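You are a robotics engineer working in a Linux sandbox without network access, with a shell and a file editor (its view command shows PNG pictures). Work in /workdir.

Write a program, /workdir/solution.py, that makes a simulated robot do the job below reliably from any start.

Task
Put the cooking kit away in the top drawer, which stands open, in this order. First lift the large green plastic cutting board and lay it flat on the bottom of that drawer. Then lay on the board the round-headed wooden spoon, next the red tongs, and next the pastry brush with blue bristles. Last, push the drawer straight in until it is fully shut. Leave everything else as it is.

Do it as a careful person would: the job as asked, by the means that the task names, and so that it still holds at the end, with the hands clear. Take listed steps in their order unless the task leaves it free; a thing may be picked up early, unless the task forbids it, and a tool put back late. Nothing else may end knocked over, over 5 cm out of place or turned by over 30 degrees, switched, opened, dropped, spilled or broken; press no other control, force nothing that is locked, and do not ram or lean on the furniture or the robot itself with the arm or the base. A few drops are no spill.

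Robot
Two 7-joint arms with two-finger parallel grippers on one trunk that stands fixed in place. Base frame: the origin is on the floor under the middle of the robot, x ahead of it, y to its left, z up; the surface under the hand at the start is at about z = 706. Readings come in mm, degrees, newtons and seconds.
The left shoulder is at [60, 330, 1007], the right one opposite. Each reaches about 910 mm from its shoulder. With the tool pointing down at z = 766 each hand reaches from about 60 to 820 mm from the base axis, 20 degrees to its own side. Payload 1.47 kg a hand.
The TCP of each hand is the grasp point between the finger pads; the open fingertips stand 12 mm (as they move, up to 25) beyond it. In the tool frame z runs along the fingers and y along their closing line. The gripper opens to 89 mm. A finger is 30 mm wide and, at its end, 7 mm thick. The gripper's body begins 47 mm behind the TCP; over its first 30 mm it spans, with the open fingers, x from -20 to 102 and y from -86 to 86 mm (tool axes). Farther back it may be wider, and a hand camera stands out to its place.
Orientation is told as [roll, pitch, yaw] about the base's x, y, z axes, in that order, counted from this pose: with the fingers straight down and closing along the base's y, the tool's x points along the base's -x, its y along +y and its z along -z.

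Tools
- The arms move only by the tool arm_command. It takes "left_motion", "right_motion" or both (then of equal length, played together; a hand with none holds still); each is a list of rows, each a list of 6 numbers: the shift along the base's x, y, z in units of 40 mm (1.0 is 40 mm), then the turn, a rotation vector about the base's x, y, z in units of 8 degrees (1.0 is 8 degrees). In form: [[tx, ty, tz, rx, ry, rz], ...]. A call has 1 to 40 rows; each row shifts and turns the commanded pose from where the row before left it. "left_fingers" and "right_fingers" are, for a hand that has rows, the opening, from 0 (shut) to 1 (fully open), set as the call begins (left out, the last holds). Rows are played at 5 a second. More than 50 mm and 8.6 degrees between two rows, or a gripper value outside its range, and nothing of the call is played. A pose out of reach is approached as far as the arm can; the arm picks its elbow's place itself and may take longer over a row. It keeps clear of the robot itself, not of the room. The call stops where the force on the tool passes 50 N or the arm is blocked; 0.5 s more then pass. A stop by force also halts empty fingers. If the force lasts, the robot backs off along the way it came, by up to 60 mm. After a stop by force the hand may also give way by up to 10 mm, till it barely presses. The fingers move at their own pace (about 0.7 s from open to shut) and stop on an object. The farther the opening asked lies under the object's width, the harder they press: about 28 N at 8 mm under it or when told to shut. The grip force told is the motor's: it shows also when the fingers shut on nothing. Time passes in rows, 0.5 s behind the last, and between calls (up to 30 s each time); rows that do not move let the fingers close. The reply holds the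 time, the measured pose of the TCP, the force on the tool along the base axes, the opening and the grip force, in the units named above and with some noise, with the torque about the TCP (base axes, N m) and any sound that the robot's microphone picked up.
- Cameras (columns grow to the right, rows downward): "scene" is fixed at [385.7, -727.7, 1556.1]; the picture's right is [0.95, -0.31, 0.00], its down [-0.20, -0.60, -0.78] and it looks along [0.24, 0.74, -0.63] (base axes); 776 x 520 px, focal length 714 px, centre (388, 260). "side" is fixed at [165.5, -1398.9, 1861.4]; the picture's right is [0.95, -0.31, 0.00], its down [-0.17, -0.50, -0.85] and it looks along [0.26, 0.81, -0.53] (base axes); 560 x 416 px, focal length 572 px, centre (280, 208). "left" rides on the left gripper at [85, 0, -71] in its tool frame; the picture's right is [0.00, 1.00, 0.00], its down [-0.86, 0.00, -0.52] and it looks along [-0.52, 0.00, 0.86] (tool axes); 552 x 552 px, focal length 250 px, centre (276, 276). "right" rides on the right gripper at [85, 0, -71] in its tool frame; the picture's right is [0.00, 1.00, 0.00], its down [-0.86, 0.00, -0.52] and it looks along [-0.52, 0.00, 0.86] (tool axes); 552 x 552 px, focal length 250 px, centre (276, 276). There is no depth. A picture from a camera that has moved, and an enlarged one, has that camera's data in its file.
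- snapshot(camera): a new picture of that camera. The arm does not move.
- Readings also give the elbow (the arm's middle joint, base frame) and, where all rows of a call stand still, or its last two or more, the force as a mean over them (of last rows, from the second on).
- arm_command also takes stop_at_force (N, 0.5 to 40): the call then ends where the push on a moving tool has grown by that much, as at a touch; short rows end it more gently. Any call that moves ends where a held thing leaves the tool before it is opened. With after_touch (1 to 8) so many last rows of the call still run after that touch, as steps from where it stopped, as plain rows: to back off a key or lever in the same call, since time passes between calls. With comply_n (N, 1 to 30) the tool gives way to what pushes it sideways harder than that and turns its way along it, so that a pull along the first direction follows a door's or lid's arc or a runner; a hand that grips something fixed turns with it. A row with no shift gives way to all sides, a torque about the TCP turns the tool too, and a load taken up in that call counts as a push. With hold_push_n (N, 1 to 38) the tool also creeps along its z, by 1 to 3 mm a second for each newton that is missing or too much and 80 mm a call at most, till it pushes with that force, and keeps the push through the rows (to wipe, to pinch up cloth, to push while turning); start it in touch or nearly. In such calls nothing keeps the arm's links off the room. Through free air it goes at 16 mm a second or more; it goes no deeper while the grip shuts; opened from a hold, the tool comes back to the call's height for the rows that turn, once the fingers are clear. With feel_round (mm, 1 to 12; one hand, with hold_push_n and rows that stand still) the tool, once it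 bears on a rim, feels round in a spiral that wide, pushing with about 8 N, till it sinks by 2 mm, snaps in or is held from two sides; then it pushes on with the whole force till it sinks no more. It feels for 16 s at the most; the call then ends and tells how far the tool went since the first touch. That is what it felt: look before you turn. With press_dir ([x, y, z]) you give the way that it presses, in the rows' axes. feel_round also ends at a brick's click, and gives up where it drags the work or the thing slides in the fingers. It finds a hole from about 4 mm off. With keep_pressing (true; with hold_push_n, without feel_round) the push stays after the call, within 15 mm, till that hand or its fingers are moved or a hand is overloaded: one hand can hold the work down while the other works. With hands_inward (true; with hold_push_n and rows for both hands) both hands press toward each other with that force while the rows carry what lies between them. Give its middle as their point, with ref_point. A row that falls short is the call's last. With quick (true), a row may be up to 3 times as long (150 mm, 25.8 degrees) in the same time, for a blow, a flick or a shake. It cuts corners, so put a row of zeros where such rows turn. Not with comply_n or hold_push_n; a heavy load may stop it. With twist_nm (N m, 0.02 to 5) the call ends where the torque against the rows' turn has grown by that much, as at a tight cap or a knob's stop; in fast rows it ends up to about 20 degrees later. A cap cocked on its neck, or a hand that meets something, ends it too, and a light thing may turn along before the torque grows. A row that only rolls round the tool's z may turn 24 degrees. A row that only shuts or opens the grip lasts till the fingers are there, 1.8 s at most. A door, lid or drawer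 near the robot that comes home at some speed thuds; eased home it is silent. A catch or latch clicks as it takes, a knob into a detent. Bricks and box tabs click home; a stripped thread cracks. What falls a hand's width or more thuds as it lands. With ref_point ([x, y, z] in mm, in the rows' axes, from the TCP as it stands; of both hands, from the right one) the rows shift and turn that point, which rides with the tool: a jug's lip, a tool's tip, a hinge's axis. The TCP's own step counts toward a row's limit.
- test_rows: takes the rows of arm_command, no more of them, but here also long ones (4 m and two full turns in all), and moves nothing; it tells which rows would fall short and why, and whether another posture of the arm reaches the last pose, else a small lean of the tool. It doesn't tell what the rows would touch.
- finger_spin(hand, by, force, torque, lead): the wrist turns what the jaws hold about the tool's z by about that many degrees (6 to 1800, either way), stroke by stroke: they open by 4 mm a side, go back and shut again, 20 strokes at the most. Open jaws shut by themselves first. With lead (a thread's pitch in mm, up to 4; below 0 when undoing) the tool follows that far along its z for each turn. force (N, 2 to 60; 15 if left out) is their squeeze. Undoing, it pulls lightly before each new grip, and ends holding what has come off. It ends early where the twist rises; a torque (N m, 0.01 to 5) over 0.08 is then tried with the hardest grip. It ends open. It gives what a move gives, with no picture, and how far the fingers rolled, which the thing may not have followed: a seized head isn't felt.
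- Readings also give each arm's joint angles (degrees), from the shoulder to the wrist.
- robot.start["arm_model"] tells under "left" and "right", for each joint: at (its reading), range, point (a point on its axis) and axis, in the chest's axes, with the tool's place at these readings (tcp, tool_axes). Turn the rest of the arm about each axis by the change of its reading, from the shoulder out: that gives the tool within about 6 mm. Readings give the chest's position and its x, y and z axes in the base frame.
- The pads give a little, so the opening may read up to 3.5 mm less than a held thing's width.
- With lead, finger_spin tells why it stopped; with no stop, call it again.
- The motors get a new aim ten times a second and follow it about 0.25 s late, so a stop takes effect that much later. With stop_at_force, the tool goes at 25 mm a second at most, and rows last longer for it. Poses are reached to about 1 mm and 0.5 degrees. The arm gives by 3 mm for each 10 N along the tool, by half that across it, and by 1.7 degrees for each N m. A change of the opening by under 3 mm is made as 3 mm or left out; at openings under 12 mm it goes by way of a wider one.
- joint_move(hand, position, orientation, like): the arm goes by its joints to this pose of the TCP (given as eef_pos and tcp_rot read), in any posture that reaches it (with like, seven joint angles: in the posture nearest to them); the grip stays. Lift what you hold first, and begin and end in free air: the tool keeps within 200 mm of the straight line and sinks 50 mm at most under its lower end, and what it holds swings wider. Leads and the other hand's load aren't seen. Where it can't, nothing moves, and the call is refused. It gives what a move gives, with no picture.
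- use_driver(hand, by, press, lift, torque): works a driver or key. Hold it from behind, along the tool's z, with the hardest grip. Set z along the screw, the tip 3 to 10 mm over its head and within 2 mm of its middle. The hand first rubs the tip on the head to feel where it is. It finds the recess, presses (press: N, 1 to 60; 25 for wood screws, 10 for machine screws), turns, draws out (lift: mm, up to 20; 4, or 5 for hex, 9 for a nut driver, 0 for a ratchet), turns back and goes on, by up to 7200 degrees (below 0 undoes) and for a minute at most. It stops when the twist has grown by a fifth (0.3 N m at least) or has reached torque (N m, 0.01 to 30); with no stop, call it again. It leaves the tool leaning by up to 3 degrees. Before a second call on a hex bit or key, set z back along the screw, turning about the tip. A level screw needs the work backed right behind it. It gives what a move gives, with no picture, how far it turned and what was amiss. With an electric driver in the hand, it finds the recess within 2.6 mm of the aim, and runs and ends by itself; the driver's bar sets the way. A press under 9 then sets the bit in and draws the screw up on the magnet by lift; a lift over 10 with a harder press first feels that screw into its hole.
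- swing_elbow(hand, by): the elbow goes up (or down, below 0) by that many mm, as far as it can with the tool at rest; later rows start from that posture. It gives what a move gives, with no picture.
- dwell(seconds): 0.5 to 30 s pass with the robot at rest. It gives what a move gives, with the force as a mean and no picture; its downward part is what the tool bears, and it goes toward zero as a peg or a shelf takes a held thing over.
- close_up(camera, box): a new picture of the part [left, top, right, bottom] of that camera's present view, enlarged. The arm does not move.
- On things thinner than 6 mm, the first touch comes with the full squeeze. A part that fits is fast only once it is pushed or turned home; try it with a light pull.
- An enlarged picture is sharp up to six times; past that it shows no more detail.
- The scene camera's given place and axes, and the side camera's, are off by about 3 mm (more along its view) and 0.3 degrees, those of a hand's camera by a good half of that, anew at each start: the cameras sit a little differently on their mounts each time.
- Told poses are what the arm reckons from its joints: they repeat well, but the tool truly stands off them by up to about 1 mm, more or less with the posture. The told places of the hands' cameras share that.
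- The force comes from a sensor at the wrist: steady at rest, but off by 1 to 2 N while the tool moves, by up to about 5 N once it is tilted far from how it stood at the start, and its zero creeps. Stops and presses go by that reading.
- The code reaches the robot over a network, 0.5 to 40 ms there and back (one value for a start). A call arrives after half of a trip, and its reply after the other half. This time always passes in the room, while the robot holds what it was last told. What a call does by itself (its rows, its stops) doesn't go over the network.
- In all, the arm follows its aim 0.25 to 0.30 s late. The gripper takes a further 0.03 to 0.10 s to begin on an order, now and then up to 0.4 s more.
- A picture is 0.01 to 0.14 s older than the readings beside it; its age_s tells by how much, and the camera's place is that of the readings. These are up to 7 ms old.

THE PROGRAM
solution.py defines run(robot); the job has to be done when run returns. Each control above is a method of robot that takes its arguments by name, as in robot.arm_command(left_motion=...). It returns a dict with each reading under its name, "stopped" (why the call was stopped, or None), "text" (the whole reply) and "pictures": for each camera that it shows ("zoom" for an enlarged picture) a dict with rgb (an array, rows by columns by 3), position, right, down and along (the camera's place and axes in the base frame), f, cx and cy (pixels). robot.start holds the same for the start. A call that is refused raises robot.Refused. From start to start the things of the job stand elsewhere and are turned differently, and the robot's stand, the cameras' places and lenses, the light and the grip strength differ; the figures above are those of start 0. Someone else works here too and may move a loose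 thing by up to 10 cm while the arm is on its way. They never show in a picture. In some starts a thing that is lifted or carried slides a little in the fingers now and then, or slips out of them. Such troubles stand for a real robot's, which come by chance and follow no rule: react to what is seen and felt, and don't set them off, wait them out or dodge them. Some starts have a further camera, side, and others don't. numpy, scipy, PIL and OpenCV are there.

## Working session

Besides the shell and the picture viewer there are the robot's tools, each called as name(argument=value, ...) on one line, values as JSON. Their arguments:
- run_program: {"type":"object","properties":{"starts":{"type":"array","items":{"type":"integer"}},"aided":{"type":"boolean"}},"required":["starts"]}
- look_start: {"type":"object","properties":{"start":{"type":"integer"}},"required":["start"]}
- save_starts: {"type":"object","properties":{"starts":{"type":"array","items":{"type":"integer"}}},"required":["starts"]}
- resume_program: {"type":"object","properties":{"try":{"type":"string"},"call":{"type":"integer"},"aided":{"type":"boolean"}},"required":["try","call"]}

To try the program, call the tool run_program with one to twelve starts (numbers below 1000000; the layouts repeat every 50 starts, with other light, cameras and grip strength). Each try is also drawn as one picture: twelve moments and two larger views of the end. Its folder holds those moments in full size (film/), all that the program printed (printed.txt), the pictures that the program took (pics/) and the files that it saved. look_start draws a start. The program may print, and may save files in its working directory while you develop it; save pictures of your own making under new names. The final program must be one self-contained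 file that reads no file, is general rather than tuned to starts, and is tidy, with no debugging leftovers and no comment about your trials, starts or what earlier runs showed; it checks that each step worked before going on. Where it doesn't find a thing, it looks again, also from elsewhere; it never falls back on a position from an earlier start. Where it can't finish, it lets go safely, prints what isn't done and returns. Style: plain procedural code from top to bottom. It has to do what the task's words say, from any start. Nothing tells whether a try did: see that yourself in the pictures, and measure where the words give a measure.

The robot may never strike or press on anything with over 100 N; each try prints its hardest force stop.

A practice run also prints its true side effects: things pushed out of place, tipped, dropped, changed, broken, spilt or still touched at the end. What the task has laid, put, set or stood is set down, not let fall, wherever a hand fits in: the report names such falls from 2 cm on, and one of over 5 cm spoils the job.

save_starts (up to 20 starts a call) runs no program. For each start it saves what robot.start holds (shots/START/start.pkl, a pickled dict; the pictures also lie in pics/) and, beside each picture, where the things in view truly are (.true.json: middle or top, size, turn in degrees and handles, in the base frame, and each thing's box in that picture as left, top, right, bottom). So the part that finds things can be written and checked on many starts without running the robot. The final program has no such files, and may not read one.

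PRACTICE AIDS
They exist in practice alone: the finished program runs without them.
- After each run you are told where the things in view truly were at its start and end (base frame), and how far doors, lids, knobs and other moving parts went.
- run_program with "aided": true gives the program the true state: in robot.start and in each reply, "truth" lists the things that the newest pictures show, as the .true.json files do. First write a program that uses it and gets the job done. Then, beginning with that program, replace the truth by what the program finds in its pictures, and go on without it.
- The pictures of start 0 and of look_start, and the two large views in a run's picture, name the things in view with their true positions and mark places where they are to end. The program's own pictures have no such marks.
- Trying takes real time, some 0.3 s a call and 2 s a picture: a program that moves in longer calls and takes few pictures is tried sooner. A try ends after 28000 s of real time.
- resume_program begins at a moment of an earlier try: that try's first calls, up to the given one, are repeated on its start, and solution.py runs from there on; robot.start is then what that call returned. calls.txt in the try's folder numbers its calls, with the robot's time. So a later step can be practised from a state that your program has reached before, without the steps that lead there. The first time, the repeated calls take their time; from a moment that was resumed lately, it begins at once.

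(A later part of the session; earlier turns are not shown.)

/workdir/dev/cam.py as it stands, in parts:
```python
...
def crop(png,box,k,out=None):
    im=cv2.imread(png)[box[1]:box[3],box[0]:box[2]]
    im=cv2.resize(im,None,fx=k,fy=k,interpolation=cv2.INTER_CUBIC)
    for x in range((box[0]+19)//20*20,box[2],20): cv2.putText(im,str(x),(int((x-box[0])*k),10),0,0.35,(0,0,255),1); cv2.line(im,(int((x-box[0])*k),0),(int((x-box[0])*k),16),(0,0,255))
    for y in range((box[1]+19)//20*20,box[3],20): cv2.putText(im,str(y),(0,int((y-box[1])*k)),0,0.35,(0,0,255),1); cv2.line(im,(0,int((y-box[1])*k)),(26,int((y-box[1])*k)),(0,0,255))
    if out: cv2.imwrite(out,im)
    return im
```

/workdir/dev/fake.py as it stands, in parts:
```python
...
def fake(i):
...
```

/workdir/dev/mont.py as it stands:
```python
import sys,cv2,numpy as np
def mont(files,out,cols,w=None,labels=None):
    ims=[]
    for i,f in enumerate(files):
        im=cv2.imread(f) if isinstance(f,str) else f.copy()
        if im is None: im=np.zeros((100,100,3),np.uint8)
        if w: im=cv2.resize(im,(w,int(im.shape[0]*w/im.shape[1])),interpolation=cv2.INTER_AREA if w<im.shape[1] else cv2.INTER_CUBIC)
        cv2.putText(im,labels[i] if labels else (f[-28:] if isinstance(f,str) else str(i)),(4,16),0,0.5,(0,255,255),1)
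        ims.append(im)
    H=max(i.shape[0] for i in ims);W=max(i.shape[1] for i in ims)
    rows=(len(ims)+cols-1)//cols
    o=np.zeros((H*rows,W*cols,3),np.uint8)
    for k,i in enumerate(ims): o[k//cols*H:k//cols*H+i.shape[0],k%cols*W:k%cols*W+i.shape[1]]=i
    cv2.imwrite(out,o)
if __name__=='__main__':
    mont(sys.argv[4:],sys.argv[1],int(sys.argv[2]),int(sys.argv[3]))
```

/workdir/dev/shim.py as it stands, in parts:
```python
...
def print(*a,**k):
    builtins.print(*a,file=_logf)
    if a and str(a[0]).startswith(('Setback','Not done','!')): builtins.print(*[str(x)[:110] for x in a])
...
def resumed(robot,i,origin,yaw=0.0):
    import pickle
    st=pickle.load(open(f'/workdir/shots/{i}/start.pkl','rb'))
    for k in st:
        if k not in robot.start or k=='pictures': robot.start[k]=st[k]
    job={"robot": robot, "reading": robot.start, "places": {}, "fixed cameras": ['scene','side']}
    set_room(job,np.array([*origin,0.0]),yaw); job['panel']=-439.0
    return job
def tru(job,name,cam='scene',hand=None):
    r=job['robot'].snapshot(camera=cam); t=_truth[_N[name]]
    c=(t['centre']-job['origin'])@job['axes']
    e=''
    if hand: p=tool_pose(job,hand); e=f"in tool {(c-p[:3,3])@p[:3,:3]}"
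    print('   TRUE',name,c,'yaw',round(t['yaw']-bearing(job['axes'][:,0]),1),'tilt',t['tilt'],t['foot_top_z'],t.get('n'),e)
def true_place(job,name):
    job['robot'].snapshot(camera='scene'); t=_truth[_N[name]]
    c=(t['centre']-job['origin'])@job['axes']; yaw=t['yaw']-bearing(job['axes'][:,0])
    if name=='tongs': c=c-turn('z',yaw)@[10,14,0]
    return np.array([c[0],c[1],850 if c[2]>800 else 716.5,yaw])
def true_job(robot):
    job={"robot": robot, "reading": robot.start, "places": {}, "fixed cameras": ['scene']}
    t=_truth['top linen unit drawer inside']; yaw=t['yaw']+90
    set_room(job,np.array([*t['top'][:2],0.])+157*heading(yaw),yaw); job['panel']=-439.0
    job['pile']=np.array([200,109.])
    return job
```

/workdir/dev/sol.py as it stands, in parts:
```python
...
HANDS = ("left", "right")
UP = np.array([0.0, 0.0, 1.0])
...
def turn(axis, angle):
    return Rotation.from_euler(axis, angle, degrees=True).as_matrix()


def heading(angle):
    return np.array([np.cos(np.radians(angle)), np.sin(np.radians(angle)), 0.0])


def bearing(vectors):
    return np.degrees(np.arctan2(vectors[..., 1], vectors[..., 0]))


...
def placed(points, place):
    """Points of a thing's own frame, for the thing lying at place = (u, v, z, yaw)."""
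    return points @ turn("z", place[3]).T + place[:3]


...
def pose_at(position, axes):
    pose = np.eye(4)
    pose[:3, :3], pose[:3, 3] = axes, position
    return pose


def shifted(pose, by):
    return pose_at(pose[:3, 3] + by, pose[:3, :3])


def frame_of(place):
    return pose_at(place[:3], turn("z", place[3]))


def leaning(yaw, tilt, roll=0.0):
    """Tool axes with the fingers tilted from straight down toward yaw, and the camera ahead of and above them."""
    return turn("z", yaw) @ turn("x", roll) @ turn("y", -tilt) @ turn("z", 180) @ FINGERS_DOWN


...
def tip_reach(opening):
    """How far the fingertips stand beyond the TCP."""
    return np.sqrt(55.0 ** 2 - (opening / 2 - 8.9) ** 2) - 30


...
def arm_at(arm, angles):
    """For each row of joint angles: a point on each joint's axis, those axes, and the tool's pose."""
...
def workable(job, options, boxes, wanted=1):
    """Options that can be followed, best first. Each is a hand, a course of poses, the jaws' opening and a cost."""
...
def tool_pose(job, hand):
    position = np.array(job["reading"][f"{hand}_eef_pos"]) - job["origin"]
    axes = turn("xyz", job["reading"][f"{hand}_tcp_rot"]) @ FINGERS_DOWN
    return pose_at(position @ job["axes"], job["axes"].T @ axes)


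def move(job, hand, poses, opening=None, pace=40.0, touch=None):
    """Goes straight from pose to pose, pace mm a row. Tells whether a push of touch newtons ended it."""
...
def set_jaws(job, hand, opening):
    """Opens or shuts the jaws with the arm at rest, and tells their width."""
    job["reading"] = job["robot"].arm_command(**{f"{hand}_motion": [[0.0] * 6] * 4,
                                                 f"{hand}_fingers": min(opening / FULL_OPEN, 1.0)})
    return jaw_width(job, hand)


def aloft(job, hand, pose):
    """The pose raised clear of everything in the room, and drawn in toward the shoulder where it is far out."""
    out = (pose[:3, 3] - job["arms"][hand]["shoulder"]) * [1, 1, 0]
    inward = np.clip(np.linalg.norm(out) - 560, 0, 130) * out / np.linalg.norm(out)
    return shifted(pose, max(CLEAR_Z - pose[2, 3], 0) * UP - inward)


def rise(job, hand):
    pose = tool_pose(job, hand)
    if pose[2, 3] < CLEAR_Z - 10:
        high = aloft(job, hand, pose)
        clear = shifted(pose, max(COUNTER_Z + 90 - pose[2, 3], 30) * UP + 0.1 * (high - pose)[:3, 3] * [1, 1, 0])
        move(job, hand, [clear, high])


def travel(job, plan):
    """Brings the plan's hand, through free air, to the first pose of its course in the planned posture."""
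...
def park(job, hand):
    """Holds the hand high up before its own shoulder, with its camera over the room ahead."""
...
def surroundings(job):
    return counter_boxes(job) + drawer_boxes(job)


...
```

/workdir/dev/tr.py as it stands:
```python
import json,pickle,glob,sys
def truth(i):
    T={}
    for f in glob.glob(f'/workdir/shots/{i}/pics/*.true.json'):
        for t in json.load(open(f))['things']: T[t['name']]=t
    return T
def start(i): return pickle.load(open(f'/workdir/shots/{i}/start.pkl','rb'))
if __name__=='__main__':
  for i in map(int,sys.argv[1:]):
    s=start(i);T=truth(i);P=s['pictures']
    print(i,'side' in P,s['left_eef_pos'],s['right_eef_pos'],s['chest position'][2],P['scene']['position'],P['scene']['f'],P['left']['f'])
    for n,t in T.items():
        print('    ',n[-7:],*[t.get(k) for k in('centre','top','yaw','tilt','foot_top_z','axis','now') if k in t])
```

run_program(starts=[5,2,9,3], aided=true)

```text
start 5: the program ran to its end; ended at 191 s after 113 calls; force stops 0; side effects: pastry brush tipped; pastry brush was dropped, not set down; pastry brush was let fall 6 cm into its place; picture: runs/018_start5/film.png
truly, at the start (base frame, mm): plastic board middle [870.0, 160.0, 917.0], turned -90.0 degrees; top linen unit drawer inside top [513.0, 51.0, 706.0], turned -90.0 degrees; wooden spoon middle [847.0, -25.0, 858.0], turned -176.0 degrees; tongs middle [825.0, -126.0, 865.0], turned 0.0 degrees; pastry brush middle [790.0, -200.0, 857.0], turned 0.0 degrees; top linen unit drawer middle [445.0, 51.0, 725.0], slid to 450.0 (shut 0.0, open 495.0)
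truly, at the end (base frame, mm): plastic board middle [867.0, 150.0, 917.0], turned -85.0 degrees; top linen unit drawer inside top [513.0, 51.0, 706.0], turned -90.0 degrees; wooden spoon middle [847.0, -26.0, 858.0], turned -177.0 degrees; tongs middle [825.0, -126.0, 865.0], turned 0.0 degrees; pastry brush middle [784.0, -225.0, 855.0], turned -15.0 degrees; top linen unit drawer middle [445.0, 51.0, 725.0], slid to 450.0 (shut 0.0, open 495.0); glass tumbler middle [796.0, -368.0, 901.0], turned -90.0 degrees; glass tumbler middle [802.0, -454.0, 901.0], turned -90.0 degrees; tall white cup middle [936.0, -265.0, 909.0], turned -90.0 degrees; wire draining rack middle [923.0, -420.0, 853.0], turned -90.0 degrees; cream enamel tray middle [967.0, -418.0, 877.0], turned -89.0 degrees; tall white cup middle [1036.0, -265.0, 909.0], turned -90.0 degrees; white enamel dish middle [970.0, -443.0, 883.0], turned -91.0 degrees
truly, parts that move: top linen unit drawer slides from 0 (shut) to 495 (open) mm: 450 at the start, 450 to 450 on the way, 450 at the end
! spoon 50 1 28.9 ok [0. 0. 0. 0.] 12
! x the right hand fell short of its aim
! x the right hand fell short of its aim
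! spoon 30 0 14.8 DROP 1.8 the right hand
! spoon 30 1 23.7 DROP 1.3 the right hand
! x the right hand fell short of its aim
! brush 30 0 -0.1 DROP 1.4 stopped in row
! brush 30 1 -4.0 ok [0. 1. 0. 0.] 11
! brush 50 1 -3.9 ok [0. 0. 0. 0.] 11
! brush 15 0 -0.1 ok [-1. -1.  0.  0.] 12
! brush 15 1 -3.9 ok [0. 0. 0. 0.] 11
! brush 30 0 -0.5 ok [1. 1. 0. 0.] 11
! brush 30 1 -4.1 ok [-1.  0.  0.  0.] 11
! brush 50 0 0.8 DROP 6.0 stopped in row

start 2: the program ran to its end; ended at 165 s after 106 calls; force stops 0; side effects: pastry brush was let fall 4 cm into its place; picture: runs/018_start2/film.png
truly, at the start (base frame, mm): plastic board middle [870.0, 110.0, 917.0], turned -90.0 degrees; top linen unit drawer inside top [513.0, 1.0, 706.0], turned -90.0 degrees; wooden spoon middle [890.0, -137.0, 858.0], turned -177.0 degrees; tongs middle [793.0, -58.0, 865.0], turned -179.0 degrees; pastry brush middle [749.0, -259.0, 857.0], turned 165.0 degrees; top linen unit drawer middle [445.0, 1.0, 725.0], slid to 450.0 (shut 0.0, open 495.0)
truly, at the end (base frame, mm): plastic board middle [870.0, 113.0, 917.0], turned -90.0 degrees; top linen unit drawer inside top [513.0, 1.0, 706.0], turned -90.0 degrees; wooden spoon middle [819.0, -134.0, 858.0], turned -177.0 degrees; tongs middle [793.0, -58.0, 865.0], turned -179.0 degrees; pastry brush middle [769.0, -266.0, 856.0], turned 158.0 degrees; top linen unit drawer middle [445.0, 1.0, 725.0], slid to 450.0 (shut 0.0, open 495.0); glass tumbler middle [796.0, -418.0, 901.0], turned -90.0 degrees; glass tumbler middle [802.0, -504.0, 901.0], turned -90.0 degrees; tall white cup middle [936.0, -315.0, 909.0], turned -90.0 degrees; wire draining rack middle [923.0, -470.0, 853.0], turned -90.0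 degrees; tall white cup middle [1036.0, -315.0, 909.0], turned -90.0 degrees; cream enamel tray middle [967.0, -468.0, 877.0], turned -89.0 degrees; white enamel dish middle [970.0, -493.0, 883.0], turned -91.0 degrees
truly, parts that move: top linen unit drawer slides from 0 (shut) to 495 (open) mm: 450 at the start, 450 to 450 on the way, 450 at the end; second linen unit drawer slides from 0 (shut) to 495 (open) mm: 0 at the start, 0 to 0 on the way, 0 at the end; soap dispenser pump slides from 0 (shut) to 13 (open) mm: -0 at the start, -0 to -0 on the way, -0 at the end
! spoon 50 1 17.9 ok [0. 0. 0. 0.] 13
! x the right hand fell short of its aim
! spoon 15 1 1.9 DROP 1.4 the right hand
! x the right hand fell short of its aim
! x the right hand fell short of its aim
! x the right hand fell short of its aim
! brush 30 0 -0.2 ok [0. 0. 0. 0.] 11
! brush 30 1 -3.4 DROP 1.3 stopped in row
! brush 50 1 -3.1 DROP 2.1 stopped in row
! brush 15 0 -1.3 DROP 2.3 stopped in row
! brush 15 1 -3.3 ok [1. 0. 0. 0.] 11
! brush 30 0 -0.4 ok [0. 0. 0. 0.] 11
! brush 30 1 -3.4 ok [ 0. -1.  0.  0.] 11
! brush 50 0 0.8 ok [ 0. -2.  0.  1.] 11

start 9: the program ran to its end; ended at 228 s after 131 calls; force stops 0; side effects: none; picture: runs/018_start9/film.png
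truly, at the start (base frame, mm): plastic board middle [870.0, 60.0, 917.0], turned -90.0 degrees; top linen unit drawer inside top [513.0, -49.0, 706.0], turned -90.0 degrees; wooden spoon middle [818.0, -146.0, 858.0], turned 179.0 degrees; tongs middle [825.0, -226.0, 865.0], turned 0.0 degrees; pastry brush middle [790.0, -300.0, 857.0], turned 0.0 degrees; top linen unit drawer middle [445.0, -49.0, 725.0], slid to 450.0 (shut 0.0, open 495.0)
truly, at the end (base frame, mm): plastic board middle [874.0, 101.0, 916.0], turned -84.0 degrees; top linen unit drawer inside top [513.0, -49.0, 706.0], turned -90.0 degrees; wooden spoon middle [818.0, -146.0, 858.0], turned 179.0 degrees; tongs middle [825.0, -226.0, 865.0], turned 0.0 degrees; pastry brush middle [790.0, -304.0, 857.0], turned 1.0 degrees; top linen unit drawer middle [445.0, -49.0, 725.0], slid to 450.0 (shut 0.0, open 495.0); glass tumbler middle [796.0, -468.0, 901.0], turned -90.0 degrees; tall white cup middle [936.0, -365.0, 909.0], turned -90.0 degrees; glass tumbler middle [802.0, -554.0, 901.0], turned -90.0 degrees; wire draining rack middle [923.0, -520.0, 853.0], turned -90.0 degrees; tall white cup middle [1036.0, -365.0, 909.0], turned -90.0 degrees; cream enamel tray middle [967.0, -518.0, 877.0], turned -89.0 degrees; white enamel dish middle [970.0, -543.0, 883.0], turned -91.0 degrees
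truly, parts that move: top linen unit drawer slides from 0 (shut) to 495 (open) mm: 450 at the start, 450 to 450 on the way, 450 at the end; second linen unit drawer slides from 0 (shut) to 495 (open) mm: 0 at the start, 0 to 0 on the way, 0 at the end; soap dispenser pump slides from 0 (shut) to 13 (open) mm: -0 at the start, -0 to -0 on the way, -0 at the end
! spoon 30 0 25.0 ok [0. 0. 0. 0.] 12
! spoon 30 1 20.3 ok [0. 0. 0. 0.] 13
! spoon 50 1 16.4 ok [0. 0. 0. 0.] 11
! spoon 15 0 12.6 DROP 1.7 the right hand
! x the right hand fell short of its aim
! x the right hand fell short of its aim
! x the right hand fell short of its aim
! x the right hand fell short of its aim
! brush 30 0 0.0 ok [-1.  0.  0.  0.] 11
! brush 30 1 -3.8 ok [0. 0. 0. 0.] 11
! brush 50 1 -3.3 ok [1. 0. 0. 1.] 11
! brush 15 0 -0.8 ok [0. 0. 0. 0.] 11
! brush 15 1 -3.6 ok [1. 0. 0. 0.] 11
! brush 30 0 -0.3 ok [0. 1. 0. 0.] 11
! brush 30 1 -3.5 ok [0. 0. 0. 0.] 11
! brush 50 0 -0.5 ok [0. 0. 0. 0.] 11

start 3: the program ran to its end; ended at 263 s after 143 calls; force stops 0; side effects: none; picture: runs/018_start3/film.png
truly, at the start (base frame, mm): plastic board middle [870.0, 110.0, 917.0], turned -90.0 degrees; top linen unit drawer inside top [513.0, 1.0, 706.0], turned -90.0 degrees; wooden spoon middle [792.0, -46.0, 858.0], turned 3.0 degrees; tongs middle [773.0, -122.0, 862.0], turned 0.0 degrees; pastry brush middle [766.0, -287.0, 856.0], turned 18.0 degrees; top linen unit drawer middle [445.0, 1.0, 725.0], slid to 450.0 (shut 0.0, open 495.0)
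truly, at the end (base frame, mm): plastic board middle [890.0, 88.0, 917.0], turned -101.0 degrees; top linen unit drawer inside top [513.0, 1.0, 706.0], turned -90.0 degrees; wooden spoon middle [791.0, -38.0, 858.0], turned 2.0 degrees; tongs middle [773.0, -126.0, 862.0], turned -2.0 degrees; pastry brush middle [763.0, -275.0, 856.0], turned 9.0 degrees; top linen unit drawer middle [445.0, 1.0, 725.0], slid to 450.0 (shut 0.0, open 495.0); glass tumbler middle [796.0, -418.0, 901.0], turned -90.0 degrees; glass tumbler middle [803.0, -504.0, 901.0], turned -90.0 degrees; tall white cup middle [936.0, -315.0, 909.0], turned -90.0 degrees; wire draining rack middle [923.0, -470.0, 853.0], turned -90.0 degrees; cream enamel tray middle [967.0, -468.0, 877.0], turned -89.0 degrees; tall white cup middle [1036.0, -315.0, 909.0], turned -90.0 degrees; white enamel dish middle [970.0, -493.0, 883.0], turned -91.0 degrees
truly, parts that move: top linen unit drawer slides from 0 (shut) to 495 (open) mm: 450 at the start, 450 to 450 on the way, 450 at the end; second linen unit drawer slides from 0 (shut) to 495 (open) mm: 0 at the start, 0 to 0 on the way, 0 at the end; soap dispenser pump slides from 0 (shut) to 13 (open) mm: -0 at the start, -0 to -0 on the way, -0 at the end
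! spoon 30 0 28.1 ok [0. 0. 0. 0.] 11
! x stopped in row 1 (right hand): the held thing left the tool; the commanded pose is now the measured one
! spoon 50 1 22.8 ok [0. 1. 0. 0.] 12
! x the right hand fell short of its aim
! x the right hand fell short of its aim
! spoon 30 0 24.7 ok [0. 0. 0. 0.] 12
! spoon 30 1 23.8 ok [0. 0. 0. 0.] 12
! spoon 50 0 30.6 ok [0. 0. 0. 0.] 11
! brush 30 0 0.4 ok [-1.  0.  0.  0.] 11
! brush 30 1 -2.2 ok [0. 0. 0. 0.] 11
! brush 50 1 -1.5 ok [0. 0. 0. 0.] 12
! brush 15 0 -0.5 ok [ 0. -1.  0.  0.] 12
! brush 15 1 -1.5 ok [1. 0. 0. 0.] 11
! brush 30 0 0.9 ok [0. 0. 0. 0.] 11
! brush 30 1 -2.1 ok [0. 0. 0. 0.] 11
! brush 50 0 -0.2 ok [-1.  1.  0.  0.] 11
```

```bash
cd /workdir && cat > dev/x3.py <<'E'
def _run(robot):
    job=resumed(robot,5,(670,51)); h='right'; name='spoon'
    for k in range(4):
        pl=true_place(job,name); axes=leaning(pl[3],15)
        grip=pose_at(placed(np.array([30,0,2.5]),pl)-axes@[-15,0,tip_reach(12)],axes)
        move(job,h,[shifted(grip,20*UP)],opening=30,pace=25)
        move(job,h,[shifted(grip,-6*UP)],pace=4,touch=3)
        set_jaws(job,h,0); p=tool_pose(job,h)
        try:
            move(job,h,[shifted(p,[0,0,25]),shifted(p,[0,-30,25]),shifted(p,[0,-30,1])],pace=10)
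            set_jaws(job,h,30); print('! ok'); break
        except Setback as e: print('! drop'); set_jaws(job,h,30)
    rise(job,h)
E
./mk dev/x3.py
```

```text
1129 solution.py
```

resume_program(try="runs/013_start5", call=77, aided=true)

```text
start 5: the program ran to its end; ended at 182 s after 7 calls; force stops 0; side effects: wooden spoon was dropped, not set down; picture: runs/019_start5/film.png
truly, at the start (base frame, mm): plastic board middle [870.0, 160.0, 917.0], turned -90.0 degrees; top linen unit drawer inside top [513.0, 51.0, 706.0], turned -90.0 degrees; wooden spoon middle [847.0, -25.0, 858.0], turned -176.0 degrees; tongs middle [825.0, -126.0, 865.0], turned 0.0 degrees; pastry brush middle [790.0, -200.0, 857.0], turned 0.0 degrees; top linen unit drawer middle [445.0, 51.0, 725.0], slid to 450.0 (shut 0.0, open 495.0)
truly, at the end (base frame, mm): plastic board middle [540.0, 52.0, 711.0], turned -90.0 degrees; top linen unit drawer inside top [513.0, 51.0, 706.0], turned -90.0 degrees; wooden spoon middle [526.0, -116.0, 724.0], turned 179.0 degrees; tongs middle [825.0, -126.0, 865.0], turned 0.0 degrees; pastry brush middle [790.0, -200.0, 857.0], turned 0.0 degrees; top linen unit drawer middle [446.0, 51.0, 725.0], slid to 449.7 (shut 0.0, open 495.0); glass tumbler middle [796.0, -368.0, 901.0], turned -90.0 degrees
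truly, parts that move: top linen unit drawer slides from 0 (shut) to 495 (open) mm: 450 at the start, 449.7 to 450 on the way, 449.7 at the end; second linen unit drawer slides from 0 (shut) to 495 (open) mm: 0 at the start, 0 to 0 on the way, 0 at the end
! ok
```

```bash
cd /workdir && cut -c1-250 runs/019_start5/log.txt | sed 's/q \[[^]]*\]//'; cat runs/019_start5/printed.txt | head; sed -n 68,90p runs/019_start5/calls.txt
```

```text
  [2] 171s arm r [-150.4 -122.   765.6] t15 y-175 F [0.4 0.2 0. ] w 29.7 0.1    
  [3] 173s arm r [-151.2 -122.   744.1] t15 y-174 F [0.3 0.  0.8] w 29.7 0.0   stopped in row 7 (right hand): the force on the tool changed by as much as was asked; the commanded pose now lies on the row's line, as far 
  [4] 174s arm r [-151.2 -122.   744.1] t15 y-174 F [0.2 0.2 0. ] w 0.0 22.1    
  [5] 177s arm r [-147.6 -152.4  755.3] t14 y-175 F [-3.5 -1.4 19.2] w 0.0 22.5    
  [6] 179s arm r [-147.2 -152.4  756. ] t14 y-175 F [0.8 0.8 1.2] w 30.0 0.0    
! ok
  [7] 182s arm r [-151.3 -153.2 1049.3] t15 y-175 F [0.5 0.3 0. ] w 30.0 0.0    
! ok
68 143.2 s arm_command
69 145.5 s arm_command
70 152.0 s arm_command
71 153.3 s arm_command
72 153.3 s snapshot
73 153.5 s snapshot
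74 162.7 s joint_move
75 165.4 s arm_command
76 165.4 s snapshot
77 165.5 s snapshot
78 165.6 s snapshot
79 170.7 s arm_command
80 172.8 s arm_command
81 174.3 s arm_command
82 176.8 s arm_command
83 179.4 s arm_command
84 181.7 s arm_command
```

View /workdir/runs/019_start5/film.png

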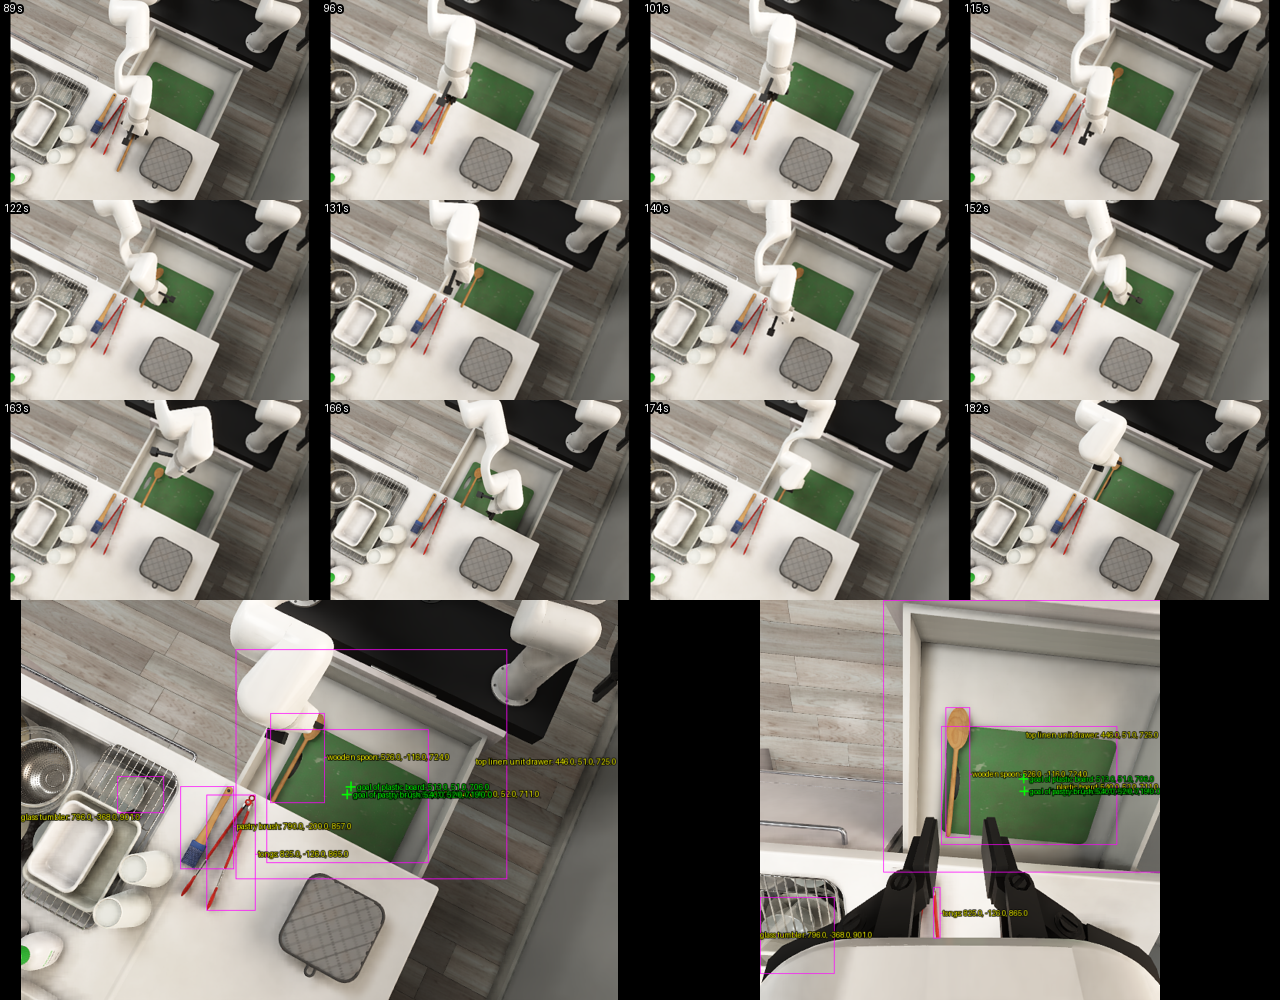

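```bash
cd /workdir/dev && cat > t.py <<'E'
from fake import *
job=fake(16);arm=job['arms']['right']
print(arm['range'].T, arm['points']-arm['shoulder'],sep='\n')
for j4 in (-5,0,10,15,20,26,30,34,40,50):
    q=np.array([[0,0,0,j4,0,0,0.]]);P,A,T=arm_at(arm,q);print(j4,np.linalg.norm(P[0,5]-P[0,1]).round(1),np.linalg.norm(P[0,4]-P[0,1]).round(1))
# max horizontal reach of the lowest corner at counter level
from scipy.optimize import minimize
for tilt in (0,15,30,45,50,55,60,65,70,75):
    def pose(q): return arm_at(arm,np.array([[0,q[0],0,q[1],q[3],q[2],0.]]))[2][0]
    best=0
    for j5 in (0,180):
      for j6 in (-40,0,40):
        def tip(x): 
            T=pose([*x,j5]); d=T[:3,2]; up=np.cross(d,np.cross(UP,d));up/=np.linalg.norm(up)+1e-9
            return T[:3,3]+25*d-15*up*(tilt>0),np.degrees(np.arctan2(d[0],-d[2]))
        r=minimize(lambda x:-tip(x)[0][0]/100,[50,50,j6],constraints=[{'type':'eq','fun':lambda x:[(tip(x)[0][2]-850)/100,(tip(x)[1]-tilt)/30]}],bounds=[(-110,115),(5,200),(-90,170)])
        if r.success and -r.fun*100-arm['shoulder'][0]>best: best=-r.fun*100-arm['shoulder'][0];bx=(r.x,j5)
    print(tilt,round(best),bx)
E
OMP_NUM_THREADS=1 python3 t.py; cat base.py | head -30; grep -n "balls\|tip_reach" dims.py kin0.py | head
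```

```text
[[-175. -116. -175.   -3. -175.  -95. -175.]
 [ 175.  118.  175.  181.  175.  178.  175.]]
[[  0.    0.    0. ]
 [  0.    0.    0. ]
 [-47.2 -52.9 284.3]
 [ -7.  -21.6 296.8]
 [260.  185.4 392.7]
 [260.  185.4 392.7]
 [319.6 232.3 295.5]]
-5 629.9 629.9
0 636.0 636.0
10 644.8 644.8
15 647.3 647.3
20 648.7 648.7
26 648.6 648.6
30 647.6 647.6
34 645.8 645.8
40 641.7 641.7
50 630.9 630.9
0 715 (array([69.7, 22.9, 87.4]), 0)
15 772 (array([71.9, 22.9, 70.2]), 0)
30 836 (array([75.6, 22.9, 51.5]), 0)
45 884 (array([80.6, 22.9, 31.5]), 0)
50 896 (array([82.4, 22.9, 24.7]), 0)
55 904 (array([84.4, 22.9, 17.7]), 0)
60 910 (array([86.4, 22.9, 10.7]), 0)
65 914 (array([88.5, 22.9,  3.6]), 0)
70 914 (array([90.6, 22.9, -3.5]), 0)
75 911 (array([ 92.8,  22.9, -10.7]), 0)
import numpy as np, pickle, os
from scipy.spatial.transform import Rotation as Rot
R0=np.diag([-1.,1.,-1.])
def rot(axis,deg): return Rot.from_euler(axis,deg,degrees=True).as_matrix()
def pose(r,h): return np.array(r[h+'_eef_pos'],float), Rot.from_euler('xyz',r[h+'_tcp_rot'],degrees=True).as_matrix()@R0
def rows(p0,A,p1,B,step=40,turn=7,n=None):
    d=np.array(p1,float)-p0; w=Rot.from_matrix(B@A.T).as_rotvec(degrees=True)
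    n=n or max(1,int(np.ceil(max(np.linalg.norm(d)/step,np.linalg.norm(w)/turn))))
    return [[*(d/n/40),*(w/n/8)] for _ in range(n)]
class Bot:
    def __init__(s,robot):
        s.r=robot; s.last=robot.start; s.cmd={h:pose(robot.start,h) for h in('left','right')}
    def go(s,h,p,B=None,f=None,step=40,turn=7,n=None,say=True,**kw):
        p0,A=pose(s.last,h)
        if B is None:B=A
        rr=rows(p0,A,p,B,step,turn,n)
        while rr:
            a={h+'_motion':[[float(x) for x in r] for r in rr[:40]]}; rr=rr[40:]
            if f is not None:a[h+'_fingers']=f
            s.last=s.r.arm_command(**a,**kw)
            if s.last['stopped']:break
        if say: s.say(h)
        return s.last
    def say(s,h):
        r=s.last
        print(round(r['clock'],1),h,r[h+'_eef_pos'],r[h+'_tcp_rot'],'F',r[h+'_force'],'T',r[h+'_torque'],'w',r[h+'_gripper_width'],r[h+'_gripper_force'],r[h+'_joint angles'],r['stopped'])
```

```bash
cd /workdir && cat > dev/x4.py <<'E'
def _run(robot):
    job=true_job(robot); h='right'
    for hand in HANDS: park(job,hand)
    sh=job['arms'][h]['shoulder']
    pl=true_place(job,'brush'); sp=true_place(job,'spoon'); axes=leaning(pl[3],60)
    grip=pose_at(placed(np.array([-88,0,2.5]),pl)-axes@[-15,0,tip_reach(12)],axes)
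    P=workable(job,[dict(hand=h,course=[aloft(job,h,grip),shifted(grip,40*UP),grip],opening=36,cost=0)],surroundings(job))
    travel(job,P[0])
    move(job,h,[shifted(grip,20*UP)],opening=36,pace=25)
    move(job,h,[shifted(grip,-6*UP)],pace=4,touch=3)
    set_jaws(job,h,0); p=tool_pose(job,h); hold=np.linalg.inv(frame_of(pl))@p
    move(job,h,[shifted(p,[0,0,45])],pace=12)
    def by_tip(pt,yaw,pitch):
        A=turn('z',yaw)@turn('y',pitch); return pose_at(pt-A@[100,0,0],A)@hold
    for pitch,over,down in ((12,12,0),(20,12,-5),(20,35,-10),(12,25,-15)):
        sp=true_place(job,'spoon')
        xs=np.array([[x,0,13.] for x in range(-130,50,10)]); pts=placed(xs,sp); pt=pts[np.linalg.norm((pts-sh)[:,:2],axis=1).argmin()]
        yaw=bearing(pt-sh); d=heading(yaw); tip=pt+over*d-over*np.tan(np.radians(pitch))*UP
        try:
            move(job,h,[by_tip(tip-100*d+40*UP,yaw,pitch),by_tip(tip+25*UP,yaw,pitch)],pace=20)
            move(job,h,[by_tip(tip+(down-5)*UP,yaw,pitch)],pace=4,touch=4)
            tru(job,'brush',hand=h); robot.snapshot(camera='right')
            move(job,h,[by_tip(tip+(down-5)*UP-70*d,yaw,pitch)],pace=5)
            tru(job,'brush',hand=h)
            move(job,h,[by_tip(tip+40*UP-70*d,yaw,pitch)],pace=15)
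        except Setback as e: print('! x',e)
        print('!',pitch,over,down,round(np.linalg.norm((pt-sh)[:2])),true_place(job,'spoon')-sp)
E
./mk dev/x4.py
```

```text
1143 solution.py
```

run_program(starts=[16,18], aided=true)

```text
start 16: the program ran to its end; ended at 58 s after 45 calls; force stops 0; side effects: pastry brush is still touched; picture: runs/020_start16/film.png
truly, at the start (base frame, mm): plastic board middle [920.0, 110.0, 917.0], turned -90.0 degrees; top linen unit drawer inside top [563.0, 1.0, 706.0], turned -90.0 degrees; wooden spoon middle [1103.0, -91.0, 858.0], turned -8.0 degrees; tongs middle [949.0, -200.0, 865.0], turned 176.0 degrees; pastry brush middle [800.0, -293.0, 856.0], turned 15.0 degrees; top linen unit drawer middle [495.0, 1.0, 725.0], slid to 450.0 (shut 0.0, open 495.0)
truly, at the end (base frame, mm): plastic board middle [920.0, 111.0, 917.0], turned -90.0 degrees; top linen unit drawer inside top [563.0, 1.0, 706.0], turned -90.0 degrees; wooden spoon middle [1102.0, -89.0, 858.0], turned -8.0 degrees; tongs middle [949.0, -200.0, 865.0], turned 176.0 degrees; pastry brush middle [835.0, -112.0, 922.0], turned 16.0 degrees; top linen unit drawer middle [495.0, 1.0, 725.0], slid to 450.0 (shut 0.0, open 495.0); glass tumbler middle [846.0, -418.0, 901.0], turned -90.0 degrees; tall white cup middle [986.0, -315.0, 909.0], turned -90.0 degrees; folded tea towel middle [920.0, 110.0, 876.0], turned -90.0 degrees; trivet middle [920.0, 110.0, 859.0], turned -90.0 degrees; glass tumbler middle [853.0, -504.0, 901.0], turned -90.0 degrees; tall white cup middle [1086.0, -315.0, 909.0], turned -90.0 degrees; wire draining rack middle [973.0, -470.0, 853.0], turned -90.0 degrees; cream enamel tray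 middle [1017.0, -468.0, 877.0], turned -89.0 degrees
truly, parts that move: top linen unit drawer slides from 0 (shut) to 495 (open) mm: 450 at the start, 450 to 450 on the way, 450 at the end; soap dispenser pump slides from 0 (shut) to 13 (open) mm: -0 at the start, -0 to -0 on the way, -0 at the end
! 12 12 0 950 [-1.  0.  0.  0.]
! 20 12 -5 949 [1. 2. 0. 0.]
! 20 35 -10 950 [-3. -2.  0.  0.]
! 12 25 -15 947 [2. 2. 0. 0.]

start 18: the program ran to its end; ended at 42 s after 33 calls; force stops 0; side effects: none; picture: runs/020_start18/film.png
truly, at the start (base frame, mm): plastic board middle [870.0, 60.0, 917.0], turned -90.0 degrees; top linen unit drawer inside top [513.0, -49.0, 706.0], turned -90.0 degrees; wooden spoon middle [1080.0, -76.0, 858.0], turned 103.0 degrees; tongs middle [817.0, -238.0, 865.0], turned -176.0 degrees; pastry brush middle [790.0, -300.0, 857.0], turned 0.0 degrees; top linen unit drawer middle [445.0, -49.0, 725.0], slid to 450.0 (shut 0.0, open 495.0)
truly, at the end (base frame, mm): plastic board middle [893.0, 66.0, 917.0], turned -108.0 degrees; top linen unit drawer inside top [513.0, -49.0, 706.0], turned -90.0 degrees; wooden spoon middle [1080.0, -76.0, 858.0], turned 103.0 degrees; tongs middle [817.0, -238.0, 865.0], turned -177.0 degrees; pastry brush middle [790.0, -300.0, 857.0], turned 0.0 degrees; top linen unit drawer middle [445.0, -49.0, 725.0], slid to 450.0 (shut 0.0, open 495.0); pot holder middle [871.0, 60.0, 907.0], turned -92.0 degrees; folded tea towel middle [870.0, 60.0, 876.0], turned -90.0 degrees; trivet middle [870.0, 60.0, 859.0], turned -90.0 degrees; tall white cup middle [936.0, -365.0, 909.0], turned -90.0 degrees; tall white cup middle [1036.0, -365.0, 909.0], turned -90.0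 degrees; glass tumbler middle [796.0, -468.0, 901.0], turned -90.0 degrees; soap dispenser pump middle [1190.0, -25.0, 1008.0], slid to -0.0 (shut 0.0, open 13.0); soap dispenser middle [1200.0, -25.0, 918.0], turned 0.0 degrees; wire draining rack middle [923.0, -520.0, 853.0], turned -90.0 degrees; cream enamel tray middle [967.0, -518.0, 877.0], turned -89.0 degrees
truly, parts that move: top linen unit drawer slides from 0 (shut) to 495 (open) mm: 450 at the start, 450 to 450 on the way, 450 at the end; soap dispenser pump slides from 0 (shut) to 13 (open) mm: -0 at the start, -0 to -0 on the way, -0 at the end; second linen unit drawer slides from 0 (shut) to 495 (open) mm: 0 at the start, 0 to 0 on the way, 0 at the end
! 12 12 0 1051 [0. 0. 0. 0.]
! x the right hand fell short of its aim
! 20 12 -5 1051 [0. 0. 0. 0.]
! x the right hand fell short of its aim
! 20 35 -10 1051 [0. 0. 0. 0.]
! 12 25 -15 1051 [0. 0. 0. 0.]
```

```bash
cd /workdir && for s in 16 18; do grep -v " sna " runs/020_start$s/log.txt | cut -c1-150 | sed 's/q \[[^]]*\]//' | tail -n +7; done
```

```text
  [9] 17s arm r [ -19.  -320.4  919.4] t60 y15 F [ 0.6  0.9 -1.4] w 18.0 27.9    
  [11] 20s arm r [  79.9 -123.3  951.2] t48 y16 F [ 0.2  1.  -0.9] w 18.0 27.9    
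  [12] 23s arm r [  80.4 -123.7  922.1] t49 y16 F [0.1 0.7 0.1] w 18.0 27.4    
   TRUE brush [173. -96. 885.] yaw 16.0 tilt 11 [860.0, 909.0] 13 in tool [35.9 -1.6 97.1]
  [15] 26s arm r [  12.6 -141.7  920.8] t48 y16 F [ 0.4  0.6 -1.1] w 18.0 28.0    
   TRUE brush [ 105. -114.  883.] yaw 16.0 tilt 11 [859.0, 908.0] 16 in tool [35.8 -1.8 97.2]
  [17] 28s arm r [  12.2 -142.5  967.4] t48 y16 F [ 0.4  0.2 -1.4] w 18.0 27.9    
! 12 12 0 950 [-1.  0.  0.  0.]
  [20] 30s arm r [  90.2 -121.1  976. ] t41 y15 F [ 0.6  0.1 -1.1] w 18.0 27.4    
  [21] 32s arm r [  90.  -120.1  941. ] t41 y16 F [-0.3  0.3  0.5] w 18.0 27.7    
   TRUE brush [178. -94. 894.] yaw 16.0 tilt 16 [860.0, 928.0] 22 in tool [39.1 -1.  95.4]
  [24] 36s arm r [  21.8 -139.4  940.3] t40 y16 F [-0.1  0.4 -0.8] w 18.0 27.9    
   TRUE brush [ 109. -113.  893.] yaw 16.0 tilt 16 [859.0, 928.0] 25 in tool [38.9 -1.2 95. ]
  [26] 37s arm r [  24.1 -139.5  991.5] t40 y16 F [ 0.3  0.  -1.1] w 18.0 28.1    
! 20 12 -5 949 [1. 2. 0. 0.]
  [29] 39s arm r [ 111.7 -113.2  967.6] t41 y16 F [ 0.1  0.2 -0.7] w 18.0 27.6    
  [30] 42s arm r [ 112.9 -111.3  928. ] t41 y16 F [ 0.2  0.6 -0.3] w 18.0 28.0    
   TRUE brush [202. -85. 887.] yaw 16.0 tilt 12 [860.0, 914.0] 31 in tool [43.7 -0.9 91.7]
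  [33] 46s arm r [  45.8 -132.5  927.7] t41 y16 F [ 0.5  0.7 -0.7] w 18.0 27.7    
   TRUE brush [ 135. -106.  887.] yaw 16.0 tilt 12 [861.0, 914.0] 34 in tool [44.3 -1.2 91.4]
  [35] 47s arm r [  45.2 -132.1  982.1] t40 y16 F [ 0.7  0.2 -1.7] w 18.0 27.8    
! 20 35 -10 950 [-3. -2.  0.  0.]
  [38] 50s arm r [  90.3 -119.9  949.4] t49 y16 F [ 0.7  0.4 -1.1] w 18.0 27.6    
  [39] 53s arm r [  90.  -120.4  904.1] t49 y16 F [0.2 0.4 0.2] w 18.0 28.1    
   TRUE brush [184. -93. 875.] yaw 16.0 tilt 5 [861.0, 890.0] 40 in tool [42.9 -1.3 92.7]
  [42] 56s arm r [  22.4 -138.2  904.3] t48 y16 F [ 0.4  0.6 -0.8] w 18.0 28.2    
   TRUE brush [ 115. -110.  875.] yaw 16.0 tilt 5 [861.0, 890.0] 43 in tool [42.3 -1.8 91.8]
  [44] 58s arm r [  22.7 -139.1  963.5] t48 y15 F [ 0.  -0.1 -1.4] w 18.0 27.9    
! 12 25 -15 947 [2. 2. 0. 0.]
  [9] 16s arm r [  18.  -251.3  932.8] t60 y-0 F [ 0.1 -0.1  0.2] w 0.0 22.8    
  [11] 19s arm r [240.  -86.2 965.6] t48 y13 F [ 0.3 -0.2  0.6] w 0.0 22.5    
  [12] 21s arm r [240.8 -85.7 951.2] t49 y13 F [0.5 0.6 2.1] w 0.0 22.1   stopped in row 7 (right hand): the force on t
   TRUE brush [ 120. -251.  857.] yaw 0.0 tilt 4 [849.0, 864.0] 13 in tool [-173.2  134.   -53.4]
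  [15] 25s arm r [ 173.1 -102.3  932.5] t48 y13 F [0.5 0.1 0.3] w 0.0 22.8    
   TRUE brush [ 120. -251.  857.] yaw 0.0 tilt 4 [849.0, 864.0] 16 in tool [-113.6  132.5  -13. ]
  [17] 26s arm r [ 172.1 -101.9  980.5] t48 y13 F [0.4 0.4 0.4] w 0.0 22.8    
! 12 12 0 1051 [0. 0. 0. 0.]
  [20] 29s arm r [221.8 -91.  994.8] t40 y13 F [0.8 0.2 0.2] w 0.0 23.2    
! x the right hand fell short of its aim
! 20 12 -5 1051 [0. 0. 0. 0.]
  [23] 31s arm r [222.5 -89.4 988.8] t40 y13 F [0.  0.5 0.5] w 0.0 22.7    
! x the right hand fell short of its aim
! 20 35 -10 1051 [0. 0. 0. 0.]
  [26] 34s arm r [248.1 -84.6 962.8] t48 y13 F [0.2 0.2 0. ] w 0.0 22.4    
  [27] 36s arm r [249.5 -84.  951.7] t49 y13 F [1.  0.3 1.6] w 0.0 22.6   stopped in row 6 (right hand): the force on the tool
   TRUE brush [ 120. -251.  857.] yaw 0.0 tilt 4 [849.0, 864.0] 28 in tool [-179.1  134.3  -59.3]
  [30] 41s arm r [185.9 -99.6 915.2] t48 y13 F [0.4 0.2 0.7] w 0.0 22.5    
   TRUE brush [ 120. -251.  857.] yaw 0.0 tilt 4 [849.0, 864.0] 31 in tool [-108.6  133.2  -33.4]
  [32] 42s arm r [185.2 -98.4 976.5] t48 y12 F [0.4 0.3 0.2] w 0.0 23.1    
! 12 25 -15 1051 [0. 0. 0. 0.]
```

```bash
cd /workdir && for s in 18 16; do grep -v " sna " runs/020_start$s/log.txt | cut -c1-170 | sed -n 3,7p; done; grep -B3 -A3 "met something" runs/013_start6/printed.txt | cut -c1-200; python3 - <<'E'
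import sys; sys.path.insert(0,'/workdir/dev')
from cam import *
import glob,cv2
from mont import mont
mont([crop('runs/020_start16/film/11_58s.png' if glob.glob('runs/020_start16/film/11_58s.png') else sorted(glob.glob('runs/020_start16/film/*'))[-1],(0,0,776,520),1)]+sorted(glob.glob('runs/020_start16/pics/*right.png'))[1:2],'v/a.png',2)
E
```

```text
  [5] 9s joi r [ -50.6 -253.8 1059.9] t60 y-0 F [0.5 0.1 0.3] w 88.8 0.0 q [-12  -8  19 142  20 -15 -14] like [ -7  -8  15 142  25 -15 -18]  
  [6] 11s arm r [  18.  -250.7  898. ] t60 y-0 F [0.4 0.3 0.1] w 35.5 0.1 q [ -3  27  11 131  13 -38 -11]   
  [7] 12s arm r [  17.5 -251.1  888.2] t60 y-0 F [0.3 0.  0.5] w 35.5 0.0 q [ -4  29  11 131  12 -41 -11]  stopped in row 5 (right hand): the force on the tool changed by
  [8] 14s arm r [  17.6 -250.9  888.4] t60 y-0 F [0.3 0.2 0.3] w 0.0 23.0 q [ -4  29  11 131  12 -41 -11]   
  [9] 16s arm r [  18.  -251.3  932.8] t60 y-0 F [ 0.1 -0.1  0.2] w 0.0 22.8 q [ -3  22  10 132  14 -34 -12]   
  [5] 9s joi r [-100.2 -322.2 1060. ] t60 y15 F [ 0.6  0.8 -0.7] w 88.8 0.1 q [ -8   0 -10 126 -87 -28  68] like [-10   1  -8 126 -87 -28  68]  
  [6] 12s arm r [ -18.4 -319.6  897.9] t60 y15 F [ 0.3  0.8 -0.6] w 36.0 0.1 q [ -2  31 -11 122 -42 -40  26]   
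  [7] 14s arm r [ -18.9 -321.   874.4] t60 y15 F [ 0.4  0.7 -0.3] w 36.0 0.1 q [ -1  35 -11 122 -38 -44  22]  stopped in row 7 (right hand): the force on the tool changed
  [8] 16s arm r [ -18.9 -321.1  874.6] t61 y15 F [ 0.5  0.5 -0.3] w 18.0 28.3 q [ -1  35 -12 122 -38 -44  22]   
  [9] 17s arm r [ -19.  -320.4  919.4] t60 y15 F [ 0.6  0.9 -1.4] w 18.0 27.9 q [ -3  28 -10 122 -44 -38  28]   
   plan spoon ('right', 40.0, 40, '[-71.4  51.  716.5 -90.5]', 32)
  [46] 94s arm r [153.1 -66.7 915.4] t40 y4 F [1.  0.2 0.8] w 27.5 q [ 16  46   0  75 -22  22  30]   
  [47] 96s arm r [152.1 -67.7 884.5] t40 y4 F [1.  0.5 1.8] w 27.5 q [ 17  48  -2  77 -23  17  32]  stopped in row 6 (right hand): the force on the tool changed by as much as was asked; the commanded 
Setback: the fingers met something above the spoon.
  [48] 98s arm r [  27.2 -103.3 1060.2] t40 y4 F [1.2 0.6 0.9] w 27.5 q [ 15  11   2 105 -20  26  28]   
      see board [-124.4    0.9  705.5   89.5] 0.89 err [1.5 2.1] -0.6 true [-126.5    2.4  711. ] tilt 0 z [705.0, 716.0] @50
      see spoon [ 285.7  -49.8  850.  -176.7] 0.93 err [-1.   0.7] -0.7 true [284.6 -49.1 858. ] tilt 0 z [850.0, 866.0] @50
```

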